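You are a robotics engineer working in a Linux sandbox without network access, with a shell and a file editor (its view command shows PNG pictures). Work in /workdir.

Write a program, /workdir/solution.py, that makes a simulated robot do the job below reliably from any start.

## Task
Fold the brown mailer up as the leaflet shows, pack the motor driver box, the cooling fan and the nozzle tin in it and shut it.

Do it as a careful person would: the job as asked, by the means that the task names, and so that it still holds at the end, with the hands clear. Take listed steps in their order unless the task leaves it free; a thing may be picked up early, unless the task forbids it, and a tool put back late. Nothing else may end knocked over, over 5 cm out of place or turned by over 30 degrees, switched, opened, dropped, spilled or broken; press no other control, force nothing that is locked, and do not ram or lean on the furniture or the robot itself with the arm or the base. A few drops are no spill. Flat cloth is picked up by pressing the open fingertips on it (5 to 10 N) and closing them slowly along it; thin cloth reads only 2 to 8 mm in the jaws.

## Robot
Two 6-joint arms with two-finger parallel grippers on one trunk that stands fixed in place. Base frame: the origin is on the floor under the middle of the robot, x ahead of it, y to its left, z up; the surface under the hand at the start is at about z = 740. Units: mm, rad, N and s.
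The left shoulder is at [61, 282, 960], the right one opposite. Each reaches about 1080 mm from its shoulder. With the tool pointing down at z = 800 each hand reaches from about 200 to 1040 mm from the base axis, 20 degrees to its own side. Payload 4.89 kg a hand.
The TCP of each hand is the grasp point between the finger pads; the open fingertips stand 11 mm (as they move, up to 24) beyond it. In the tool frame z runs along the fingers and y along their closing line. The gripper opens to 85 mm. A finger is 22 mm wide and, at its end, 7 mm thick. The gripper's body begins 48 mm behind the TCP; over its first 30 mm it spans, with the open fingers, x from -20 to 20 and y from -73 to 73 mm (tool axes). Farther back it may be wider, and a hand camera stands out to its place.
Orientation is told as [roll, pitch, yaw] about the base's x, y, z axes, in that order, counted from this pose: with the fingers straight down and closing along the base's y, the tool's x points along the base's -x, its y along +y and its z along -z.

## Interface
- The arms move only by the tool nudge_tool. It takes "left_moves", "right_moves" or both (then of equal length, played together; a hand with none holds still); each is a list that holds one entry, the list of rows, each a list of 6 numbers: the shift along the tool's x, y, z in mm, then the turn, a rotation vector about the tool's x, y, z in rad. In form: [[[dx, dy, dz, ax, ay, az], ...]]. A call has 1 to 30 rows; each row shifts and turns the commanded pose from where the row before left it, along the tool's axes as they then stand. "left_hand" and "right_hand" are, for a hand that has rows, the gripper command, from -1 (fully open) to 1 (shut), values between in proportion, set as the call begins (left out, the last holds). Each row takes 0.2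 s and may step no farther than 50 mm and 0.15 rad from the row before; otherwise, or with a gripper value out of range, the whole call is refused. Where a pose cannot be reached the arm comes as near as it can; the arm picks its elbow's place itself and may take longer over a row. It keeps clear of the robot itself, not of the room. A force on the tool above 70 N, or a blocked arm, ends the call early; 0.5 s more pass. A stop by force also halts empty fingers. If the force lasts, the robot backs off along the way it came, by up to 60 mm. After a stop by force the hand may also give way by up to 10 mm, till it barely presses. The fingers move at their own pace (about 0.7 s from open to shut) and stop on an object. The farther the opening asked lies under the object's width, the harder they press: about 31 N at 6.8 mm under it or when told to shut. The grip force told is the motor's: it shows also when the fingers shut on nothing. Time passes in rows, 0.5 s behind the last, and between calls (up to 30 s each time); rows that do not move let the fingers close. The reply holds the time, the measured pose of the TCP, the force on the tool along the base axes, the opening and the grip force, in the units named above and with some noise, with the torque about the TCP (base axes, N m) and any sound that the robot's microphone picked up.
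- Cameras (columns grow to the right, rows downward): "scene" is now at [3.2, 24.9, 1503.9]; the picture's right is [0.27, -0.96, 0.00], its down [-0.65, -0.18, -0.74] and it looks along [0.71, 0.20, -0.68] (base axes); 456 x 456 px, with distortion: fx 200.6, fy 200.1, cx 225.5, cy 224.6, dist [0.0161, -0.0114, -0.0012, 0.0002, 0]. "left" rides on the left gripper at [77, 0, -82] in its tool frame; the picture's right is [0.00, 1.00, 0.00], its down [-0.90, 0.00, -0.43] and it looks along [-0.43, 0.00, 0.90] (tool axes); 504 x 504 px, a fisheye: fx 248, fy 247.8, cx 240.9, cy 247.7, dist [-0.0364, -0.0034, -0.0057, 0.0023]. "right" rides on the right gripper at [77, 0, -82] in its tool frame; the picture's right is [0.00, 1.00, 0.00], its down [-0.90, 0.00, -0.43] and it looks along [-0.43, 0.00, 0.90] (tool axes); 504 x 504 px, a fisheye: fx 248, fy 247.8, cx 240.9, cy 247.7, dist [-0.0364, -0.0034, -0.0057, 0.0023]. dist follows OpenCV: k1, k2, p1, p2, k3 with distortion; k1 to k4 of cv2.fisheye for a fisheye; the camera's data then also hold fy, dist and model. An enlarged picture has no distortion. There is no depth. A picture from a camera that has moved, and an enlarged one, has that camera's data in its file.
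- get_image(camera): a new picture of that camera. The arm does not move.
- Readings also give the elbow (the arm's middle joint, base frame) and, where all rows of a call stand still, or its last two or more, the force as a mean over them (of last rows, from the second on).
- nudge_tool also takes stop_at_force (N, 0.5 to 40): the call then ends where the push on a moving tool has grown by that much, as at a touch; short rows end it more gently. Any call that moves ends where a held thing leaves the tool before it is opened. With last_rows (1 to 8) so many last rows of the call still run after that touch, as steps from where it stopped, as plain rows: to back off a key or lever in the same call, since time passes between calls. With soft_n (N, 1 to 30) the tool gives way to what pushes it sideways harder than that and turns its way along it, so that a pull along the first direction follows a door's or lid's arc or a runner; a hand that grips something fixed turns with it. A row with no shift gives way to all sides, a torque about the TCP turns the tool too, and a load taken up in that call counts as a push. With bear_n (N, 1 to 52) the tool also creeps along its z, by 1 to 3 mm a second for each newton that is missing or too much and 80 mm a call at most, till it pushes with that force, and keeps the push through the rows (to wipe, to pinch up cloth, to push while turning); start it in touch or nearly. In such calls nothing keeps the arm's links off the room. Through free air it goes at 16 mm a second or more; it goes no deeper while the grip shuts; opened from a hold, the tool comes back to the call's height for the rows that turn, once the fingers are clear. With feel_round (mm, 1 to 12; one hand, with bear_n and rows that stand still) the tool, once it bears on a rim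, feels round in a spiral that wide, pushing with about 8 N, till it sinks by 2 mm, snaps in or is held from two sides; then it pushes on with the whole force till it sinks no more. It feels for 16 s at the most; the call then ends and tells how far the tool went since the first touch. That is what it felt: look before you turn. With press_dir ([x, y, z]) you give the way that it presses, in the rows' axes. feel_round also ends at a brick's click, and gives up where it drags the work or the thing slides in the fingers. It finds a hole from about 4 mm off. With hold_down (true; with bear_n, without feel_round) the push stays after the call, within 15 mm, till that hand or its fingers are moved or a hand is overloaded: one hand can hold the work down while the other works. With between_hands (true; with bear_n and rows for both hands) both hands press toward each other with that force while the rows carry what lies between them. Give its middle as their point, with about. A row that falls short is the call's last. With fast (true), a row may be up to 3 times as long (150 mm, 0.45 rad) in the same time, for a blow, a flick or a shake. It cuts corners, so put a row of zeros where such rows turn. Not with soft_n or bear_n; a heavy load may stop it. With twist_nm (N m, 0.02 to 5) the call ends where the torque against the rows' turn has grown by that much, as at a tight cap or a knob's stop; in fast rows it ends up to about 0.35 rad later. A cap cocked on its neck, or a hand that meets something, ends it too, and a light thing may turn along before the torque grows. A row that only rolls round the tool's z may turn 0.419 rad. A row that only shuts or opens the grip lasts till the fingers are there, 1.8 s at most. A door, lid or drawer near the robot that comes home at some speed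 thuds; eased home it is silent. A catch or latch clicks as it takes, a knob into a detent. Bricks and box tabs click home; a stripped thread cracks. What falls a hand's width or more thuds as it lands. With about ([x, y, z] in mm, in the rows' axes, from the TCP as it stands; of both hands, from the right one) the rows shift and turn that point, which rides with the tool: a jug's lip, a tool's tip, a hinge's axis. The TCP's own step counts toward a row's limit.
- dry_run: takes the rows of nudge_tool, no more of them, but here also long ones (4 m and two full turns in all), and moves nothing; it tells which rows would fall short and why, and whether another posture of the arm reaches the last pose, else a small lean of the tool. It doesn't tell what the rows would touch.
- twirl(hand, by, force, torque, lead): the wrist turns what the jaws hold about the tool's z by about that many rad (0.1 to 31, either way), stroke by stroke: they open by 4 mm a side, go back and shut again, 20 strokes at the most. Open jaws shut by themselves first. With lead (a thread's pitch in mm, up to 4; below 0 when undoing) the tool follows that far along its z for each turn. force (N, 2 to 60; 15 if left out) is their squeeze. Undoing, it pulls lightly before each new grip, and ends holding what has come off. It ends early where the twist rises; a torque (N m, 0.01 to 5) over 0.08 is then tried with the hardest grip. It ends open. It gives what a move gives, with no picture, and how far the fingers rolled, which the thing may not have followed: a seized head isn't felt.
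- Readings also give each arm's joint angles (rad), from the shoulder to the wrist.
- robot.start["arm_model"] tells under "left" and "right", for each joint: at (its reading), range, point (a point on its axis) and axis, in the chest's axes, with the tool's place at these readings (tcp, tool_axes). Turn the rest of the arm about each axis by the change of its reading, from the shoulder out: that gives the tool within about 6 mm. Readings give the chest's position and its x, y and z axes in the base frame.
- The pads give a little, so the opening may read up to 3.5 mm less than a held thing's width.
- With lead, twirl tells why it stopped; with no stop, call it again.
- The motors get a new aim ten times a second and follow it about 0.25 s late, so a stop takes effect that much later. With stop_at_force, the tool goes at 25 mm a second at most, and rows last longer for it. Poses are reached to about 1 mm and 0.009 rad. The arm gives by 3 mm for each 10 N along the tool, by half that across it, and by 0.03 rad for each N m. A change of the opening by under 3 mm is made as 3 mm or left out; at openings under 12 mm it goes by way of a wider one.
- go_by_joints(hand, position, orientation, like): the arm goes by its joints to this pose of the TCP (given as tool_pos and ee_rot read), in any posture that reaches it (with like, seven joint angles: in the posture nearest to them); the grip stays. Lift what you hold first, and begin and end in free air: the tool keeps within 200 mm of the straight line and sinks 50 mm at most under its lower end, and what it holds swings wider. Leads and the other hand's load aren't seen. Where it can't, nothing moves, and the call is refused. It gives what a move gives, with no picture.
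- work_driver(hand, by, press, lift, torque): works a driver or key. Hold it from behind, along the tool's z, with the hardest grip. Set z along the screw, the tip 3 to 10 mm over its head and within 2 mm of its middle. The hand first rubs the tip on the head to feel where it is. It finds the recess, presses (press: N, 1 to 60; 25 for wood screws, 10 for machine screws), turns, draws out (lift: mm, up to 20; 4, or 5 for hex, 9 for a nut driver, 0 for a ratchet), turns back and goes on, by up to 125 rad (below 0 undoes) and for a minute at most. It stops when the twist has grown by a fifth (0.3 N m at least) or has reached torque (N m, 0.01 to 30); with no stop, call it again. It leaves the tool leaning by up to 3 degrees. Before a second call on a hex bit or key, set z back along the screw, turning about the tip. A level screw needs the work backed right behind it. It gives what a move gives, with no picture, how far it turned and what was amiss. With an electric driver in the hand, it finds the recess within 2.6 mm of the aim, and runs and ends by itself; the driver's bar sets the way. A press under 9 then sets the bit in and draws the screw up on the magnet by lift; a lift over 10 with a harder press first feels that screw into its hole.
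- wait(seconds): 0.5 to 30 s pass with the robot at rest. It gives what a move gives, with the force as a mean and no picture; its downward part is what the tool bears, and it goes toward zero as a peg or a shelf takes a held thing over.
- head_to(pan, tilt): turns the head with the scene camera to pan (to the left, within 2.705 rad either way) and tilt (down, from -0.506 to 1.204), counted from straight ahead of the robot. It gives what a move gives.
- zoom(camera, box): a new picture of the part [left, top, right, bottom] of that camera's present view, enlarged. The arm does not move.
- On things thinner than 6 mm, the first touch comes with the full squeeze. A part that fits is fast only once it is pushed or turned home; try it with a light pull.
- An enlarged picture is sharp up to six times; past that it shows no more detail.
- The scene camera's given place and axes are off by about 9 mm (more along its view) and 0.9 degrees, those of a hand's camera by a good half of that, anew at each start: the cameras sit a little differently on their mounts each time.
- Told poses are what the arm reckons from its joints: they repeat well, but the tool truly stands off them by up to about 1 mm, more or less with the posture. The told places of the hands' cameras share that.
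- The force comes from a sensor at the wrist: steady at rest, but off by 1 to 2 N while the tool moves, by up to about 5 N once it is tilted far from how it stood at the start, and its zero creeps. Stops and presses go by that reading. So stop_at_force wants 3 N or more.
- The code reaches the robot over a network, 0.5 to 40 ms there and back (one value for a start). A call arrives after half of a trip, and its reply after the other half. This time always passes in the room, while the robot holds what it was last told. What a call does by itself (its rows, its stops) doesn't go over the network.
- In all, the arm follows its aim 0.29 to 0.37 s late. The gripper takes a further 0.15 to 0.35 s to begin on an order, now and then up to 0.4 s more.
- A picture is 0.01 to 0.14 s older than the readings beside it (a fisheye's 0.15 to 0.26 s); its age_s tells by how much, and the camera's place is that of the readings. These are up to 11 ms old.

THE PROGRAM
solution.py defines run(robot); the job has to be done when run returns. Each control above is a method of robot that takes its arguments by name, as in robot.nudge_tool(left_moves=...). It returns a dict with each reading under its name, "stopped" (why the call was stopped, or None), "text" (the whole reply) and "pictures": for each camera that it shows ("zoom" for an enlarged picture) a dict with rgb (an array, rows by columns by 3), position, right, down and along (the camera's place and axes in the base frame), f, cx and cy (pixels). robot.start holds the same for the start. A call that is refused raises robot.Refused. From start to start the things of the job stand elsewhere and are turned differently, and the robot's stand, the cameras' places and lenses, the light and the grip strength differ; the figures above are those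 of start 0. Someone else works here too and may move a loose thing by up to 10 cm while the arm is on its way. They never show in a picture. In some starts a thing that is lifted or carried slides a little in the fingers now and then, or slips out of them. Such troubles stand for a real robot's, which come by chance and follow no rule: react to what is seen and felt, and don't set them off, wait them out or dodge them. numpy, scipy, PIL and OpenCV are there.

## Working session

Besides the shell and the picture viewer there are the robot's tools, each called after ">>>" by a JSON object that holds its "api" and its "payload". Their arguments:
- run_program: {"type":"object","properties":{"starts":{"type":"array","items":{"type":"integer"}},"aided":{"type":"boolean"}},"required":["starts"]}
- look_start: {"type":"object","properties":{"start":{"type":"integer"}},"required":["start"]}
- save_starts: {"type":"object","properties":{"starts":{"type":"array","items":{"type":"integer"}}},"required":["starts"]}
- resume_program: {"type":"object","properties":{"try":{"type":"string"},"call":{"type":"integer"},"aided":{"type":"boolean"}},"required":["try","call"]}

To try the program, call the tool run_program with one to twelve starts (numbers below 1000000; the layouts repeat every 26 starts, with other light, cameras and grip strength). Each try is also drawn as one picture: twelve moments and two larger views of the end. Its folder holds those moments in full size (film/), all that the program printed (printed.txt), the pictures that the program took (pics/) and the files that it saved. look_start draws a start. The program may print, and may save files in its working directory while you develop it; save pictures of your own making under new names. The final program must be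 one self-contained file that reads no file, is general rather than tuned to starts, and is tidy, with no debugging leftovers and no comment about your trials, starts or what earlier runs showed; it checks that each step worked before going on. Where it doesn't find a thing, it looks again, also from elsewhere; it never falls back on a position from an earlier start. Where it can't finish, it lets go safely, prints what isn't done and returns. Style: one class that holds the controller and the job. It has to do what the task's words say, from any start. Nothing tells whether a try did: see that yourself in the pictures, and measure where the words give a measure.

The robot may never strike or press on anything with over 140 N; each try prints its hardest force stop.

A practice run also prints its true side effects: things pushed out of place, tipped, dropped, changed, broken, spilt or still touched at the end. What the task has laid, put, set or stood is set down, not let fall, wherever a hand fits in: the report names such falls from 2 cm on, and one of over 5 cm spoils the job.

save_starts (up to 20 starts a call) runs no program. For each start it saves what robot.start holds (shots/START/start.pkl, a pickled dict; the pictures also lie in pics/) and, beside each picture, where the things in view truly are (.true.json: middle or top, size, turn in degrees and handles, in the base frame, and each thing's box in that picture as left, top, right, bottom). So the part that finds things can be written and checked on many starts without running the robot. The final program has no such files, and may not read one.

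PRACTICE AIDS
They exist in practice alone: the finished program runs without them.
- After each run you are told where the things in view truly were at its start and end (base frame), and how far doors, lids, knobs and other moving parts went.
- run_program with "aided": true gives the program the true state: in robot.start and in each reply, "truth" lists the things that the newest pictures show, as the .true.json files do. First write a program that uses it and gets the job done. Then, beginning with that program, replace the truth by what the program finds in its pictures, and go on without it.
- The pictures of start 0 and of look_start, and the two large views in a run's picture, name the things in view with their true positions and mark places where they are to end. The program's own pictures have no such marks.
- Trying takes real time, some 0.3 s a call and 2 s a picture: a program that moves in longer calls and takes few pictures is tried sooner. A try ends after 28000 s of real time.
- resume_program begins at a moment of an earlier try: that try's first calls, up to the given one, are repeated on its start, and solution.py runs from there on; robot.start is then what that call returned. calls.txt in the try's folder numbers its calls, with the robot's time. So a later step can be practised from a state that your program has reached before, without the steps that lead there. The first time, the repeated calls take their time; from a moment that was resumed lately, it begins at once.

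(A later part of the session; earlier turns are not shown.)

```bash
cd /workdir && cat dev/core.py dev/dbg.py dev/vis.py
```

```text
import math
import re

import cv2
import numpy as np
from scipy.optimize import least_squares
from scipy.spatial.transform import Rotation

TABLE = 740.0
HALF = 1.4
GIVE = 0.3
DOWN = np.diag([-1.0, 1.0, -1.0])
UPRIGHT = np.array([[0.0, -1, 0], [-1, 0, 0], [0, 0, -1]])
HAND = {1: "right", -1: "left"}


def vec(*values):
    return np.array(values, float)


def sin(degrees):
    return math.sin(math.radians(degrees))


def cos(degrees):
    return math.cos(math.radians(degrees))


def turn(axis, degrees):
    axis = np.asarray(axis, float)
    return Rotation.from_rotvec(axis / np.linalg.norm(axis) * math.radians(degrees)).as_matrix()


def spin(degrees):
    return turn((0, 0, 1), degrees)


def attitude(roll=0.0, lean=0.0, toward=0.0):
    """Tool axes in the mailer's frame: rolled about the vertical, then the wrist leant toward an azimuth."""
    return turn((-sin(toward), cos(toward), 0), lean) @ spin(roll) @ UPRIGHT


def tip_reach(opening):
    """How far the fingertips stand beyond the TCP."""
    return math.sqrt(57.0 ** 2 - (opening / 2 - 6.3) ** 2) - 32.95


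def standoff(att, normal):
    """How far the middle of the shut fingertips is from a plane that they touch."""
    x, y, z = att.T @ -normal
    pad = 6 * abs(x) + 5 * math.hypot(x, z) - 5 * z + 6.5 * abs(y)
    return max(pad, 7.5 * abs(x) + 13 * abs(y) - 7 * z)


def mirrored(points):
    return [(-u, v) for u, v in reversed(points)]


def symmetric(half):
    return list(half) + mirrored(half)


def make_panels():
    """name: (parent, point on the crease, crease axis, outline), all on the flat blank."""
    notch = [(11 * sin(a), -125.5 + 11 * cos(a)) for a in (15, 45, 70, 90)]
    corner = [(54 + 18 * cos(a), 279 + 18 * sin(a)) for a in (0, 22, 45, 68, 90)]
    panels = {
        "base": (None, (0, 0), (1, 0, 0), symmetric([(88.3, -56.5), (88.3, 56.5)])),
        "front": ("base", (0, -56.5), (-1, 0, 0), symmetric(notch + [(85, -125.5), (85, -56.5)])),
        "back": ("base", (0, 56.5), (1, 0, 0), symmetric([(85, 56.5), (85, 125.7)])),
        "lid": ("back", (0, 125.7), (1, 0, 0), symmetric([(77.2, 125.7), (77.2, 235.1)])),
        "tuck": ("lid", (0, 235.1), (1, 0, 0), symmetric([(72, 235.1)] + corner)),
    }
    ear = [(85, 59.3), (134, 59.3), (137.3, 62.5), (137.3, 108), (113, 122), (85, 123.5)]
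    wing = [(77.2, 128.5), (87, 130), (100, 136), (115, 148), (127, 161), (137, 175), (137, 208), (77.2, 228)]
    right = {
        "front_ear": ("front", 85, [(u, -v) for u, v in reversed(ear)]),
        "back_ear": ("back", 85, ear),
        "wing": ("lid", 77.2, wing),
        "outer": ("base", 88.3, [(88.3, -58), (157.4, -58), (157.4, 58), (88.3, 58)]),
        "top": ("outer", 157.4, [(157.4, -54), (164.1, -54), (164.1, 54), (157.4, 54)]),
        "inner": ("top", 164.1, [(164.1, -54), (230.5, -50.5), (230.5, 50.5), (164.1, 54)]),
    }
    for side, hand in HAND.items():
        for name, (parent, u, outline) in right.items():
            parent = f"{hand}_{parent}" if parent in right else parent
            outline = outline if side > 0 else mirrored(outline)
            panels[f"{hand}_{name}"] = (parent, (side * u, 0), (0, -side, 0), outline)
    return panels


PANELS = make_panels()


def fold(angles):
    """Rotation and shift of each panel from the flat blank, for these crease angles."""
    placed = {}
    for name, (parent, point, axis, _) in PANELS.items():
        if parent is None:
            placed[name] = (np.eye(3), np.zeros(3))
            continue
        rot, shift = placed[parent]
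        pivot, bend = vec(*point, HALF), turn(axis, angles.get(name, 0.0))
        placed[name] = (rot @ bend, shift + rot @ (pivot - bend @ pivot))
    return placed


def on_panel(name, angles, u, v, z=HALF):
    """Where a point of the flat blank lies at these crease angles, and how its panel is turned."""
    rot, shift = fold(angles)[name]
    return rot @ vec(u, v, z) + shift, rot


def against(name, angles, u, v, att, gap=0.0):
    """Place and attitude of shut fingertips that touch the outside of a panel."""
    point, rot = on_panel(name, angles, u, v, 0)
    return point - rot[:, 2] * (standoff(att, -rot[:, 2]) + gap), att


class Setback(Exception):
    """A step did not work."""


class Motion:
    def __init__(self, robot):
        self.robot = robot
        self.reading = robot.start
        self.aim = {hand: self.pose(hand) for hand in HAND.values()}
        self.opening = {hand: max(0.0, min(85.0, robot.start[f"{hand}_gripper_width"])) for hand in HAND.values()}
        self.origin, self.yaw = vec(0, 0, TABLE), 0.0

    def pose(self, hand):
        rot = Rotation.from_euler("xyz", self.reading[f"{hand}_ee_rot"]).as_matrix() @ DOWN
        return np.array(self.reading[f"{hand}_tool_pos"], float), rot

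    def rows(self, hand, path, step, pivot):
        """Rows that lead the commanded pose along the path, with the pivot on straight lines, and the pose after each."""
        pos, rot = self.aim[hand]
        rows, poses = [], []
        for goal, goal_rot, *pace in path:
            twist = Rotation.from_matrix(rot.T @ goal_rot).as_rotvec()
            begin, end = pos + rot @ pivot, goal + goal_rot @ pivot
            stride = pace[0] if pace and pace[0] else step
            way = np.linalg.norm(end - begin)
            swing = np.linalg.norm(np.cross(twist, pivot))
            count = max(1, math.ceil(max(way / stride, (way + swing) / 49.5, np.linalg.norm(twist) / 0.148)))
            part = Rotation.from_rotvec(twist / count).as_matrix()
            for k in range(1, count + 1):
                ahead = begin + (end - begin) * k / count - rot @ part @ pivot
                rows.append([float(x) for x in (*(rot.T @ (ahead - pos)), *(twist / count))])
                pos, rot = ahead, rot @ part
                poses.append((pos, rot))
        return rows, poses

    def move(self, paths, step=45.0, openings=None, pivot=(0, 0, 0), carrying=False, **options):
        """Leads one hand or both along paths of base-frame poses."""
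        plans = {hand: self.rows(hand, path, step, vec(*pivot)) for hand, path in paths.items()}
        total = max(len(rows) for rows, _ in plans.values())
        for rows, poses in plans.values():
            poses += [poses[-1]] * (total - len(rows))
            rows += [[0.0] * 6] * (total - len(rows))
        for first in range(0, total, 30):
            call = dict(options)
            for hand, (rows, _) in plans.items():
                call[f"{hand}_moves"] = [rows[first:first + 30]]
                if first == 0 and (openings or {}).get(hand) is not None:
                    self.opening[hand] = openings[hand]
                    call[f"{hand}_hand"] = 1 - 2 * openings[hand] / 85
            self.reading = self.robot.nudge_tool(**call)
            stopped = self.reading["stopped"]
            for hand, (_, poses) in plans.items():
                self.aim[hand] = self.pose(hand) if stopped else poses[min(first + 30, total) - 1]
            if stopped and (carrying or "left the tool" not in stopped):
                raise Setback(stopped)
            if stopped:
                row = re.search(r"row (\d+)", stopped)
                done = min(first + (int(row.group(1)) if row else 1), total) - 1
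                return self.move({hand: poses[done:] for hand, (_, poses) in plans.items()}, 49, None, pivot, **options)

    @staticmethod
    def fingertip(side, opening, finger):
        """Tool-frame place of the fingertips' middle (finger 0) or of one pad's tip (finger 1 or -1)."""
        return vec(0, -side * finger * opening / 2, tip_reach(opening))

    def path(self, side, points, opening=None, finger=0):
        """Base-frame poses for fingertip places and attitudes in the mailer's frame, mirrored for the left hand."""
        tip = self.fingertip(side, self.opening[HAND[side]] if opening is None else opening, finger)
        frame = spin(self.yaw) @ np.diag([float(side), 1, 1])
        poses = []
        for point, att, *pace in points:
            rot = frame @ att @ np.diag([1.0, side, 1])
            poses.append((self.origin + frame @ vec(*point) - rot @ tip, rot, *pace))
        return poses

    def go(self, side, points, opening=None, step=45.0, finger=0, **options):
        hand = HAND[side]
        pivot = self.fingertip(side, self.opening[hand] if opening is None else opening, finger)
        self.move({hand: self.path(side, points, opening, finger)}, step, {hand: opening}, pivot, **options)

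    def tip(self, side, finger=0, aimed=False):
        """Measured or commanded place of the fingertips in the mailer's frame, mirrored for the left."""
        hand = HAND[side]
        pos, rot = self.aim[hand] if aimed else self.pose(hand)
        tip = pos + rot @ self.fingertip(side, self.opening[hand], finger)
        return vec(side, 1, 1) * (spin(self.yaw).T @ (tip - self.origin))

    def settle(self, side):
        """In free air the measured place tells where the commanded one is."""
        hand = HAND[side]
        self.aim[hand] = (self.pose(hand)[0], self.aim[hand][1])

    def force(self, side):
        return vec(side, 1, 1) * (spin(self.yaw).T @ np.array(self.reading[f"{HAND[side]}_wrist_force"]))

    def bear(self, side, way, newtons, points=(), rows=0, finger=0, **options):
        """Pushes with a force in a direction of the mailer's frame, first at rest and then along the points."""
        hand = HAND[side]
        way = spin(self.yaw) @ (vec(side, 1, 1) * way)
        path = [self.aim[hand]] * rows + self.path(side, points, None, finger)
        press = [float(x) for x in self.aim[hand][1].T @ way]
        self.move({hand: path}, bear_n=newtons, press_dir=press, **options)
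        pos, rot = self.aim[hand]
        self.aim[hand] = (pos + way * (way @ (self.pose(hand)[0] - pos) + GIVE * newtons), rot)

    def still(self, side, rows=1, opening=None):
        hand = HAND[side]
        self.move({hand: [self.aim[hand]] * rows}, openings={hand: opening})

np.set_printoptions(precision=1, suppress=True, linewidth=220)
TN={'front wall':'front','back wall':'back','lid':'lid','tuck flap':'tuck'}
for _h in ('left','right'):
    for _a,_b in (('front ear','front_ear'),('back ear','back_ear'),('lid wing','wing'),('outer wall','outer'),('wall top','top'),('inner wall','inner')): TN[f'{_h} {_a}']=f'{_h}_{_b}'
class Spy:
    """wraps the robot: counts calls, keeps the newest truth"""
    def __init__(s,robot): s.r=robot; s.start=robot.start; s.Refused=robot.Refused; s.n=0; s.T={}; s.note(robot.start)
    def note(s,r):
        if r.get('truth') is not None:
            s.fresh={t['name'].replace('brown mailer ',''):t for t in r['truth']}; s.T.update(s.fresh)
        for l in r.get('text','').split('\n'):
            if any(w in l for w in ('sound','heard','click','thud','short of','fell short')): print('  >>',s.n,l[:200])
        return r
    def __getattr__(s,k):
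        def f(**a):
            s.n+=1; return s.note(getattr(s.r,k)(**a))
        return f
class Dbg:
    shown={}
    def true_angles(s): return {TN[n]:t['now'] for n,t in s.robot.fresh.items() if n in TN}
    def true_pose(s):
        from scipy.optimize import least_squares
        T=s.robot.T; F=s.robot.fresh; m=T['brown mailer']
        P={'front wall':(0,-56.5),'back wall':(0,56.5),'left outer wall':(-88.3,0),'right outer wall':(88.3,0)}
        pairs=[((0,0),m['centre'][:2])]+[(P[n],F[n]['pivot'][:2]) for n in P if n in F]
        for h,sd in (('left',-1),('right',1)):
            n=h+' inner wall'
            if n in F and abs(F[n]['centre'][2]-741.4)<1.5 and abs(F[n]['now'])<3: pairs+=[((sd*198.1,0),F[n]['centre'][:2]),((sd*224.4,0),F[n]['handles'][0][:2]),((sd*164.1,0),F[n]['pivot'][:2])]
        def res(x): return np.r_[np.concatenate([x[:2]+spin(x[2])[:2,:2]@vec(*a)-b for a,b in pairs]),x[2]-m['yaw']]
        return least_squares(res,vec(*m['centre'][:2],m['yaw'])).x
    def use_truth(s):
        x=s.true_pose(); s.origin=vec(x[0],x[1],TABLE); s.yaw=x[2]
    def locate(s):
        s.use_truth(); s.angles={TN[n]:t['now'] for n,t in s.robot.T.items() if n in TN}
    def log(s,tag,side=None,finger=0):
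        out=f"{tag} #{s.robot.n} t{s.reading['time_s']:.0f}"
        if side: out+=f" tip{s.tip(side,finger)} F{s.force(side)} w{s.reading[HAND[side]+'_gripper_width']:.0f}/{s.reading[HAND[side]+'_gripper_force']:.0f}"
        if hasattr(s.robot,'fresh'):
            x=s.true_pose(); d=(spin(s.yaw).T@(vec(x[0],x[1],TABLE)-s.origin))[:2]
            ab=lambda n:''.join(w[0] for w in n.split('_')) if '_' in n else n
            out+=f" off{np.r_[d,x[2]-s.yaw]} "+('tilt%d '%s.robot.T['brown mailer']['tilt'] if s.robot.T['brown mailer']['tilt'] else '')+' '.join(f'{ab(n)}={a:.0f}' for n,a in sorted(s.true_angles().items()) if abs(a)>1.5 and abs(a-s.shown.get(n,999))>1.4)
            s.shown.update({n:a for n,a in s.true_angles().items() if abs(a-s.shown.get(n,999))>1.4})
        print(out)
    def snap(s,c=(0,20,60),half=200):
        if not hasattr(s,'_cam'): s._cam=s.robot.start.get('pictures',{}).get('scene') or s.robot.get_image(camera='scene')['pictures']['scene']
        cam=s._cam; q=s.origin+spin(s.yaw)@vec(*c)-cam['position']; z=q@cam['along']
        x=cam['cx']+cam['f']*(q@cam['right'])/z; y=cam['cy']+cam['f']*(q@cam['down'])/z; h=cam['f']*half/z
        s.robot.zoom(camera='scene',box=[int(x-h),int(y-h),int(x+h),int(y+h)])


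def pixels(view, points, mount):
    """Where base-frame points show in a picture, given the correction of the camera's mount."""
    frame = view["frame"]
    rays = (points - view["position"]) @ frame
    rays = rays @ Rotation.from_rotvec(np.radians(mount[3:])).as_matrix() + mount[:3]
    x, y, z = np.moveaxis(rays @ frame.T @ np.array([view["right"], view["down"], view["along"]]).T, -1, 0)
    k = view.get("dist")
    if view.get("model") == "fisheye":
        radius = np.hypot(x, y) + 1e-9
        angle = np.arctan2(radius, z)
        angle = np.where(angle < 1.25, angle * np.polyval([*k[::-1], 1], angle ** 2), angle)
        x, y = x * angle / radius, y * angle / radius
    else:
        x, y = x / np.maximum(z, 1), y / np.maximum(z, 1)
        if k is not None:
            square = np.minimum(x * x + y * y, 3)
            gain = 1 + k[0] * square + k[1] * square ** 2 + k[4] * square ** 3
            x, y = (x * gain + 2 * k[2] * x * y + k[3] * (square + 2 * x * x),
                    y * gain + 2 * k[3] * x * y + k[2] * (square + 2 * y * y))
    return np.clip(np.stack([view["f"] * x + view["cx"], view.get("fy", view["f"]) * y + view["cy"]], -1), -3000, 3000)


def sample(image, places):
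    places = places.astype(np.float32)
    return cv2.remap(image, places[..., 0], places[..., 1], cv2.INTER_LINEAR)


def colours(rgb):
    """Warmth of each pixel, and which pixels look like card and which like the table."""
    red, green, blue = np.moveaxis(rgb.astype(np.float32), -1, 0)
    total = red + green + blue + 20
    warmth = (1.3 * red + 0.7 * green - 2 * blue) / total
    card = (warmth > 0.06) & (green - blue > 0.3 * (red - blue)) & (green < 1.04 * red)
    table = (warmth < -0.07) & (total > 70)
    return warmth, card, table


def make_rims():
    """Points along each panel's outline, each with a neighbour that gives the outline's direction."""
    rims = {}
    for name, (_, _, _, outline) in PANELS.items():
        points = []
        for a, b in zip(np.array(outline), np.roll(outline, -1, 0)):
            length = np.linalg.norm(b - a)
            for along in np.linspace(5, length - 5, int(length / 7)) if length > 14 else ():
                u, v = a + (b - a) * along / length
                if "inner" not in name or abs(u) < 230 or not 15 < abs(v) < 45:
                    points.append([(u, v, 0), (u, v, 2 * HALF), (*((u, v) + (b - a) / length), 0)])
        rims[name] = np.array(points).reshape(-1, 3, 3)
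    return rims


RIMS = make_rims()


def in_base(pose, points):
    return points @ spin(pose[2]).T + (pose[0], pose[1], TABLE)


def silhouette(view, mount, pose, angles):
    mask = np.zeros(view["rgb"].shape[:2], np.uint8)
    for name, (rot, shift) in fold(angles).items():
        outline = np.array(PANELS[name][3])
        outline = np.linspace(outline, np.roll(outline, -1, 0), 4, endpoint=False, axis=1).reshape(-1, 2)
        faces = np.array([np.c_[outline, np.full(len(outline), z)] for z in (0, HALF, 2 * HALF)])
        for face in pixels(view, in_base(pose, faces @ rot.T + shift), mount):
            cv2.fillPoly(mask, [np.int32(face * 8)], 1, shift=3)
    return mask


def find_edges(view, mount, pose, angles, names, reach):
    """Outline points that should stand against the table, their picture normals, and where the picture has them."""
    placed = fold(angles)
    rims = np.concatenate([RIMS[name] @ placed[name][0].T + placed[name][1] for name in names])
    under, over, ahead = np.moveaxis(pixels(view, in_base(pose, rims), mount), 1, 0)
    scale = np.linalg.norm(ahead - under, axis=1) + 1e-6
    normal = (ahead - under)[:, ::-1] * (1, -1) / scale[:, None]
    rims, under, over, normal, scale = (np.concatenate([a, -a if a is normal else a]) for a in (rims, under, over, normal, scale))
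    upper = ((over - under) * normal).sum(1) > 0
    points, seen = np.where(upper[:, None], rims[:, 1], rims[:, 0]), np.where(upper[:, None], over, under)
    mask = silhouette(view, mount, pose, angles)
    free = ~sample(mask, seen[:, None] + normal[:, None] * vec(2.5, 4, 6)[:, None]).any(1) & (scale > 0.25)
    if not free.any():
        return points[:0], normal[:0], seen[:0]
    points, seen, normal = points[free], seen[free], normal[free]
    offsets = np.arange(-reach - 3, reach + 3.1, 0.5)
    line = seen[:, None] + normal[:, None] * offsets[:, None]
    across = normal[:, None, ::-1] * (1, -1)
    warmth, card, table = colours(sum(sample(view["rgb"], line + k * across) for k in (-1.5, 0, 1.5)) / 3)
    drop = warmth[:, 2:-10] + warmth[:, 4:-8] - warmth[:, 8:-4] - warmth[:, 10:-2]
    best = np.argmax(drop * (card[:, :-12] & table[:, 12:]), 1)
    rows, middle = np.arange(len(best)), np.clip(best, 1, drop.shape[1] - 2)
    before, peak, after = (drop[rows, middle + k] for k in (-1, 0, 1))
    good = (best == middle) & (peak >= before) & (peak > after) & (peak > 0.12)
    offset = offsets[middle + 6] + 0.25 * (before - after) / np.minimum(before - 2 * peak + after, -1e-6)
    return points[good], normal[good], (seen + normal * offset[:, None])[good]


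def fit(views, mounts, pose, angles, names, reaches, adjust=()):
    """Fits the mailer's pose, and the mounts of the cameras to adjust, to the outline in the pictures."""
    def unpack(x):
        return x[:3], {**mounts, **{name: x[3 + 6 * k:9 + 6 * k] for k, name in enumerate(adjust)}}

    def misses(x):
        now, mount = unpack(x)
        gaps = [((pixels(view, in_base(now, points), mount[view["camera"]]) - seen) * normal).sum(1)
                for view, (points, normal, seen) in zip(views, edges)]
        return np.concatenate(gaps + [(x - prior) / spread])
    prior = np.r_[pose, np.zeros(6 * len(adjust))]
    spread = np.r_[20, 20, 10, np.tile([6, 6, 6, 0.7, 0.7, 0.7], len(adjust))]
    x = np.concatenate([pose] + [mounts[name] for name in adjust])
    for reach in reaches:
        now, mount = unpack(x)
        edges = [find_edges(view, mount[view["camera"]], now, angles, names, reach) for view in views]
        x = least_squares(misses, x, loss="cauchy", f_scale=reach / 4, x_scale=spread, max_nfev=12).x
    return (*unpack(x), int((np.abs(misses(x)[:-len(x)]) < 1.2).sum()))
```

```bash
cd /workdir && cat dev/fold.py dev/lid.py dev/e11.py dev/e12.py dev/e13.py
```

```text
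class Folding(Motion):
    def hold(self, side, point, att, opening, newtons=40):
        """Presses the blank on the table, without a sideways push that would make it creep."""
        u, v, z = point
        self.go(side, [((u, v, max(90, z + 30)), att), ((u, v, z + 14), att, 30), ((u, v, z + 6), att, 8)], opening)
        unloaded = self.force(side)
        self.go(side, [((u, v, z), att, 6)])
        self.bear(side, vec(0, 0, -1), newtons, rows=5, hold_down=True)
        ease = 0.25 * (self.force(side) - unloaded) * (1, 1, 0)
        self.log('pressing', side)
        self.bear(side, vec(0, 0, -1), newtons, [(self.tip(side, aimed=True) + ease, att)] * 3, hold_down=True)
        self.log('held', side)

    def let_go(self, side, height=110):
        hand = HAND[side]
        pos, rot = self.aim[hand]
        self.move({hand: [(vec(pos[0], pos[1], pos[2] + height), rot)]})
        self.settle(side)

    def peel(self, side, edge, azimuth, length, angle, opening, finger=1, newtons=8):
        """Bends a flat flap up by pushing one fingertip against its edge, so that it stays a little raised."""
        edge, out, up = vec(*edge, 0), vec(cos(azimuth), sin(azimuth), 0), vec(0, 0, 1)
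        att = attitude(azimuth if finger > 0 else azimuth + 180, 6, azimuth)
        self.go(side, [(edge + 7 * out + 50 * up, att), (edge + 7 * out + 8 * up, att, 25)], opening, finger=finger)
        self.settle(side)
        self.go(side, [(edge + 7 * out - 1.3 * up, att, 5), (edge - 1.5 * out - 1.3 * up, att, 4.5)], finger=finger)
        self.bear(side, -out, newtons, rows=5)
        self.log('edge', side, finger)
        start = self.tip(side, finger, aimed=True)
        steps = [2, 5, 9, 14] + list(np.linspace(20, angle, int((angle - 20) / 6) + 1))
        arc = [(start + length * ((cos(a) - 1) * out + sin(a) * up), att) for a in steps]
        self.bear(side, -out * cos(angle / 2) - up * sin(angle / 2), newtons, arc, finger=finger)
        self.log('peeled', side, finger)
        self.go(side, [(self.tip(side, finger, aimed=True) + 15 * out + 8 * up, att), (edge + 14 * out + 55 * up, att)], finger=finger)
        self.settle(side)
        self.log('rest', side, finger)

    def raise_back(self, side):
        self.hold(-side, (0, -35, 2), attitude(0, 15, -90), 85, 42)
        self.go(side, [((180, 150, 150), attitude())], 40)
        self.peel(side, (137, 191), 0, 60, 52, 40, newtons=7)

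        def carry(back, lid, u=109):
            point, rot = on_panel("right_wing", {"back": back, "lid": lid, "right_wing": 28}, u, 189)
            return point, rot @ attitude(20, 90, 20)
        wedge = carry(0, 0)[1]
        self.go(side, [((150, 200, 30), wedge), ((145, 198, 12), wedge), ((112, 190, 13), wedge, 15)], finger=1)
        self.log('under wing', side, 1)
        self.go(side, [carry(6, 0)], step=10)
        self.still(side, 1, 0)
        self.log('pinched', side)
        self.go(side, [carry(back, -0.33 * (back - 6)) for back in range(12, 103, 6)])
        self.log('carried', side)
        self.go(side, [carry(back, lid) for back, lid in ((90, -27), (75, -20), (60, -15), (50, -12))])
        self.still(side, 1, 40)
        point, att = carry(50, -12)
        self.go(side, [(point - 50 * att[:, 2], att)])
        self.log('let go', side)

        def stick(lean, toward):
            return attitude(toward - 90, lean, toward)
        self.go(side, [((165, 160, 90), stick(64, 20)), ((160, 160, 35), stick(66, 20))], 0)
        self.settle(side)
        self.go(side, [((64, 150, 35), stick(66, 20))], step=25)
        self.log('under lid', side)
        self.go(side, [((64, 140, 70), stick(68, 24)), ((64, 112, 98), stick(66, 33)), ((64, 85, 105), stick(64, 35))], step=12)
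        self.log('lid up', side)

        def behind(back, lean, toward, u=64, gap=0.0):
            return against("back", {"back": back}, u, 114.5, stick(lean, toward), gap)
        sweep = [behind(80, 62, 38), behind(95, 58, 42, 60), behind(110, 52, 48, 52), behind(125, 46, 55, 44), behind(138, 40, 62, 38)]
        self.go(side, sweep, step=12)
        self.log('138', side)
        self.bear(side, vec(0, 0, -1), 42, rows=20)
        self.log('pressed', side)
        self.go(side, sweep[:0:-1] + [behind(85, 60, 40, 64, 10), ((90, 125, 55), stick(62, 35)), ((170, 125, 55), stick(62, 25))], step=20)
        self.settle(side)
        self.log('released', side)

    def raise_front(self, side):
        self.let_go(-side)
        self.hold(-side, (45, 29, 2), attitude(0, 25, -15), 0, 42)
        self.go(side, [((190, 0, 130), attitude(20, 30, 0)), ((60, -135, 130), attitude(90, 6, -90))], 40)
        self.peel(side, (30, -125.5), -90, 69, 55, 40, finger=-1)
        self.locate()
        wedge = attitude(90, 60, -90)

        def under(front, lean):
            return on_panel("front", {"front": front}, 30, -116.5, 0)[0], attitude(90, lean, -90)
        self.go(side, [((30, -139, 25), wedge), ((30, -132, 12), wedge), ((30, -110, 13), wedge)], finger=-1, step=15)
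        self.go(side, [under(a, 60) for a in range(30, 111, 10)] + [((30, -110, 62), wedge)], finger=-1)
        self.log('110', side, -1)

        def push(front, lean, gap=0.0):
            return against("front", {"front": front}, 30, -116.5, attitude(90, lean, -90), gap)
        self.go(side, [push(55, 60, 15)], 0)
        sweep = [push(a, 60 - (a - 60) * 0.5) for a in range(60, 141, 10)]
        self.go(side, sweep)
        self.log('140', side)
        self.bear(side, vec(0, 0, -1), 36, rows=20)
        self.log('pressed', side)
        self.go(side, sweep[:2:-1] + [push(80, 50, 15), ((45, -115, 55), attitude(80, 50, -80))])
        self.settle(side)
        self.log('released', side, -1)

    def fold_ear(self, side, name):
        end = 1 if name == "back" else -1

        def push(ear, gap=0.0):
            toward = end * np.interp(ear, (5, 20, 110, 170), (15, 0, 0, -27))
            att = attitude(toward, np.interp(ear, (90, 150), (50, 35)), toward)
            return against(f"right_{name}_ear", {name: 84, f"right_{name}_ear": ear}, 123, end * 71, att, gap)
        att = push(-15)[1]
        self.go(side, [((170, end * 118, 50), att), ((152, end * 116, 20), att), ((114, end * 112, 16), att)], 0)
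        self.go(side, [push(ear) for ear in (*range(-15, 162, 16), 170, 170)], step=14)
        self.log(name + ' ear', side)
        self.go(side, [push(150, 2), push(125, 3), push(100, 5), push(75, 8), ((165, end * 20, 45), attitude(0, 50, 0))])
        self.log('  rest')

    def roll_side(self, side):
        self.go(side, [((240, 0, 70), attitude(0, 6, 0))], 40)
        self.peel(side, (230.5, 0), 0, 69.5, 70, 40)
        self.locate()
        wedge = attitude(0, 60, 0)
        curl = [(207, 35, 60), (196, 60, 60), (178, 80, 60), (155, 98, 60), (130, 110, 60), (105, 114, 55), (80, 112, 50), (60, 104, 45),
                (45, 90, 40), (36, 72, 35), (36, 55, 30)]
        curl = [((u, 0, z), attitude(0, lean, 0)) for u, z, lean in curl]
        self.go(side, [((244, 0, 25), wedge), ((238, 0, 11), wedge), ((207, 0, 12), wedge)] + curl, finger=1, step=15)
        self.log('curled', side, 1)
        self.go(side, curl[-2:4:-1] + [((160, 0, 115), wedge), ((185, 0, 45), wedge)], finger=1, step=30)
        self.log('  rest')
        roll = [(165, 0, 35, 60), (128, 5, 40, 60), (112, 10, 52, 60), (100, 15, 57, 60), (91, 20, 58, 55), (90.5, 27, 56, 30), (90.5, 27, 50, 10),
                (90.5, 27, 46, 0)]
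        self.go(side, [((u, v, z), attitude(0, lean, 0)) for u, v, z, lean in roll], 56, finger=1, step=15)
        self.log('rolled', side, 1)

    def lock_side(self, side):
        other, slant, down = -side, attitude(0, 46, 0), vec(0, 0, -1)
        self.let_go(other, 60)
        self.go(other, [((10, -15, 100), attitude(0, 25, 0)), ((-10, -15, 80), slant)])
        self.go(side, [((76, 27, 46), attitude())], step=7)
        self.go(side, [((78, 27, 46), attitude())], 26, step=3)
        self.go(side, [((84, 27, 46), attitude(), 3)] + [((84, 27, 46), attitude())] * 2, 0)
        self.log('pinched', side)
        self.locate()
        self.go(other, [((-45, -15, 40), slant), ((-66, -15, 16), slant, 20), ((-73, -15, 13), slant, 4)])
        self.settle(other)
        self.bear(other, vec(-1, 0, 0), 7, rows=7)
        self.log('foot', other)
        self.bear(other, down, 25, rows=8, hold_down=True)
        self.log('block', other)
        self.go(side, [((84, 27, 46), attitude())] * 2 + [((84, 27, 92), attitude(), 25)], 22)
        self.go(side, [((82.5, 18, 88), attitude())] * 2 + [((82.5, 18, 76), attitude(), 6)], 0)
        self.log('over', side)
        self.bear(side, down, 50, rows=10, hold_down=True)
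        self.log('50', side)
        foot = self.tip(other)
        self.go(other, [(foot + (0, 0, 1), slant, 5), (foot + (6, 0, 6), slant, 5)])
        self.log('free', other)
        self.go(other, [((-55, 0, 20), slant), ((-10, 0, 90), slant), ((90, 0, 130), attitude(0, 25, 0))])
        self.log('locked', side)

    def build(self):
        self.raise_back(1)
        self.raise_front(1)
        for side in (1, -1):
            self.locate()
            self.fold_ear(side, "front")
            self.fold_ear(side, "back")
            self.roll_side(side)
            self.lock_side(side)


AZ = 26
class Shutting(Folding):
    back, lid = 89.3, -31.0

    def brace(self, side):
        self.hold(side, (84, -10, 76), attitude(0, 70, 0), 0, 32)

    def on_lid(self, name, angles, u, v, z, att):
        point, rot = on_panel(name, {"back": self.back, "lid": self.lid, **angles}, u, v, z)
        return point, rot @ att

    def crease_tuck(self, side):
        def grip(lid, tuck, away=0.0):
            return self.on_lid("tuck", {"lid": lid, "tuck": tuck}, 42 + 0.77 * away, 262 + 0.64 * away, HALF, attitude(40, 90, 40))
        self.go(side, [grip(self.lid, 0, 75), grip(self.lid, 0, 60)], 50)
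        self.go(side, [grip(self.lid, 0)], step=20)
        self.still(side, 1, 0)
        self.log('tuck pinched', side)
        self.go(side, [grip(self.lid, a) for a in range(8, 113, 8)])
        self.log('tuck bent', side)
        self.go(side, [grip(self.lid + (38 - self.lid) * t, 112 - 66 * t) for t in np.linspace(0.1, 1, 10)])
        self.log('lid bent', side)
        self.go(side, [grip(38 - 38 * t, 46 + 10 * t) for t in np.linspace(0.2, 1, 5)])
        self.still(side, 1, 30)
        self.go(side, [grip(0, 56, 70)], step=25)
        self.log('tuck rest')

    def fold_wing(self, side):
        def grip(wing, away=0.0):
            return self.on_lid("right_wing", {"right_wing": wing}, 110 + 0.57 * away, 188 + 0.82 * away, HALF, attitude(55, 90, 55))

        def at(u, z, pace=None):
            return (*self.on_lid("lid", {}, u, 184 + 0.25 * (u - 42), z, attitude(AZ, 90, AZ)), pace)
        wing = self.angles.get(f"{HAND[side]}_wing", 0)
        self.go(side, [grip(wing, 75), grip(wing, 60)], 56)
        self.go(side, [grip(wing)], step=20)
        self.still(side, 1, 0)
        self.log('wing pinched', side)
        self.go(side, [grip(a) for a in np.linspace(wing, 112, 14)[1:]])
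        self.log('wing bent', side)
        self.go(side, [grip(a) for a in range(104, 55, -8)])
        self.still(side, 1, 36)
        self.go(side, [grip(56, 65)], step=25)
        self.log('wing free')
        self.go(side, [at(155, 45), at(135, 27), at(105, 27, 15), at(80, 27, 8)], finger=-1)
        self.log('wing 90', side)
        self.go(side, [at(44, 27)], finger=-1, step=12)
        self.log('wing 140', side)
        self.go(side, [at(44, HALF, 3)] + [at(44, HALF)] * 6, 0)
        self.log('wing flat', side)
        self.go(side, [at(44, 9, 3), at(44, 9), at(100, 9, 14), at(170, 9)], 36)
        self.log('wing rest')

    def shut_lid(self, side):
        def on_top(lid, back, lean):
            return self.on_lid("lid", {"lid": lid}, 0, 235.1 - back, 0, np.eye(3))[0], attitude(90, lean, -90)

        def astride(lid, tuck, reach):
            front = self.on_lid("tuck", {"lid": lid, "tuck": tuck}, 0, 235.1 + reach, 0, np.eye(3))[0]
            corner, rot = self.on_lid("lid", {"lid": lid}, 0, 235.1, 0, np.eye(3))
            _, along, below = (front - corner) @ rot
            back = math.sqrt(56 ** 2 - below ** 2) - along
            _, ahead, up = front - on_top(lid, back, 0)[0]
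            return on_top(lid, back, math.degrees(math.atan2(-up, -ahead)))
        point, att = on_top(self.lid - 12, 15, 0)
        self.go(side, [(point + (0, 0, 85), att), (point, att, 20)], 85, finger=1)
        self.go(side, [on_top(lid, 15, -0.47 * max(lid, 0)) for lid in np.linspace(self.lid - 12, 38, 14)], finger=1)
        self.log('lid 38', side)
        self.go(side, [(*on_top(38, 15, -18), 5)] * 2, 56, finger=1)
        self.log('closed', side)
        self.go(side, [on_top(47, 15, -9)] + [astride(47, tuck, 47) for tuck in range(55, 91, 5)], finger=1, step=6)
        self.log('tuck 90', side)
        self.go(side, [astride(47, tuck, 47) for tuck in (95, 100, 105, 109, 113)], finger=1, step=6)
        self.log('tuck 113', side)
        self.snap(half=150)
        self.go(side, [astride(lid, 113, 47 - (lid - 47) * 0.3) for lid in (50, 53, 56, 59, 62)], finger=1)
        self.log('lid 62', side)
        self.snap(half=150)
        self.go(side, [on_top(lid, 48, lean) for lid, lean in ((65, 19), (68, 15), (72, 10), (77, 5), (82, 0), (86, -3), (90, -4))], finger=1, step=4)
        self.log('lid 90', side)
        self.snap(half=150)
        self.let_go(side, 40)
        self.log('released')
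        self.go(side, [((0, -40, 105), attitude(90)), ((0, -40, 80), attitude(90), 15)], 0)
        self.bear(side, vec(0, 0, -1), 8, rows=10)
        self.log('pressed', side)
        self.let_go(side, 70)
        self.log('released')
class Job(Shutting,Dbg):
    def relid(s):
        s.locate(); s.lid=s.angles.get('lid',s.lid)
def seq(j):
        j.relid(); j.brace(-1); j.go(1,[((200,120,250),attitude(0,30,30))]); j.crease_tuck(1); j.snap(half=170)
        j.relid(); j.go(1,[((210,40,220),attitude(0,60,10))]); j.fold_wing(1); j.snap(half=170)
        j.let_go(-1,60); j.go(-1,[((220,60,200),attitude(0,50,10))]); j.go(1,[((150,-15,130),attitude(0,60,0))]); j.relid(); j.brace(1)
        j.fold_wing(-1); j.snap(half=170); j.relid()
def run(robot):
    j=Job(Spy(robot)); j.robot.get_image(camera='scene'); j.use_truth(); j.opening={'left':0,'right':0}
    try:
        seq(j)
    except Setback as e:
        print('SETBACK',str(e)[:200]); j.log('end'); j.snap()
class Job(Shutting,Dbg):
    def relid(s):
        s.locate(); s.lid=s.angles.get('lid',s.lid)
def seq(j):
        j.relid(); j.go(-1,[((190,40,260),attitude(30,50,20)),((80,40,300),attitude(70,10,0))])
        j.shut_lid(-1); j.let_go(1,60); j.go(1,[((220,0,150),attitude())]); j.go(-1,[((220,0,150),attitude())]); j.log('clear'); j.reading=j.robot.wait(seconds=10); j.log('later'); j.snap(half=130)
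def run(robot):
    j=Job(Spy(robot)); j.robot.get_image(camera='scene'); j.use_truth(); j.opening={'left':36,'right':0}
    try:
        p,r=j.aim['right']; j.aim['right']=(p-vec(0,0,9),r)
        seq(j)
    except Setback as e:
        print('SETBACK',str(e)[:200]); j.log('end'); j.snap()
import pickle
class Job(Shutting,Dbg):
    out=[]
    def pic(s,tag,camera,box=None):
        r=s.robot.zoom(camera=camera,box=box) if box else s.robot.get_image(camera=camera)
        p=dict(list(r['pictures'].values())[0]); p.update(tag=tag,camera=camera,truth=dict(s.robot.T),fresh=list(s.robot.fresh),read={k:v for k,v in s.reading.items() if k not in('pictures','truth','arm_model')}); s.out.append(p); return p
    def box(s,cam,P,half):
        q=P-cam['position']; z=q@cam['along']; x=cam['cx']+cam['f']*(q@cam['right'])/z; y=cam['cy']+cam['f']*(q@cam['down'])/z; h=cam['f']*half/z
        return [int(x-h),int(y-h),int(x+h),int(y+h)]
def run(robot):
    j=Job(Spy(robot)); j.use_truth()
    aside={'left':(vec(430,480,1080),DOWN),'right':(vec(430,-480,1080),DOWN)}
    try:
        j.move({h:[p]*3 for h,p in aside.items()})
        cam=j.pic('wide','scene'); c=j.origin
        j.pic('table','scene',j.box(cam,c,560)); j.pic('blank','scene',j.box(cam,c+spin(j.yaw)@vec(0,60,0),270))
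        for h,sd in (('left',-1),('right',1)):
            mid=c+spin(j.yaw)@vec(0,30,0); ax=vec(60,-420*sd,TABLE); d=np.linalg.norm(mid-ax); mid=ax+(mid-ax)*min(1,800/d)
            for roll in (-60,0,60):
                j.move({h:[(mid+vec(0,0,250),spin(roll)@DOWN)]*3}); j.pic(f'cal{roll}',h)
            for n in (['motor driver box'] if sd<0 else ['cooling fan','nozzle tin']):
                p=vec(*j.robot.T[n]['centre'])
                j.move({h:[(vec(p[0],p[1],990),DOWN)]+[(vec(p[0]+20,p[1],850),DOWN)]*3}); j.pic(n,h)
                j.move({h:[(vec(p[0],p[1],800),DOWN)]*3}); j.pic(n+' low',h)
                print(n,p,j.robot.T[n]['centre'])
                j.move({h:[(vec(p[0],p[1],990),DOWN)]})
            j.move({h:[aside[h]]})
    except Setback as e:
        print('SETBACK',str(e)[:200])
    pickle.dump(j.out,open('views.pkl','wb'))
```

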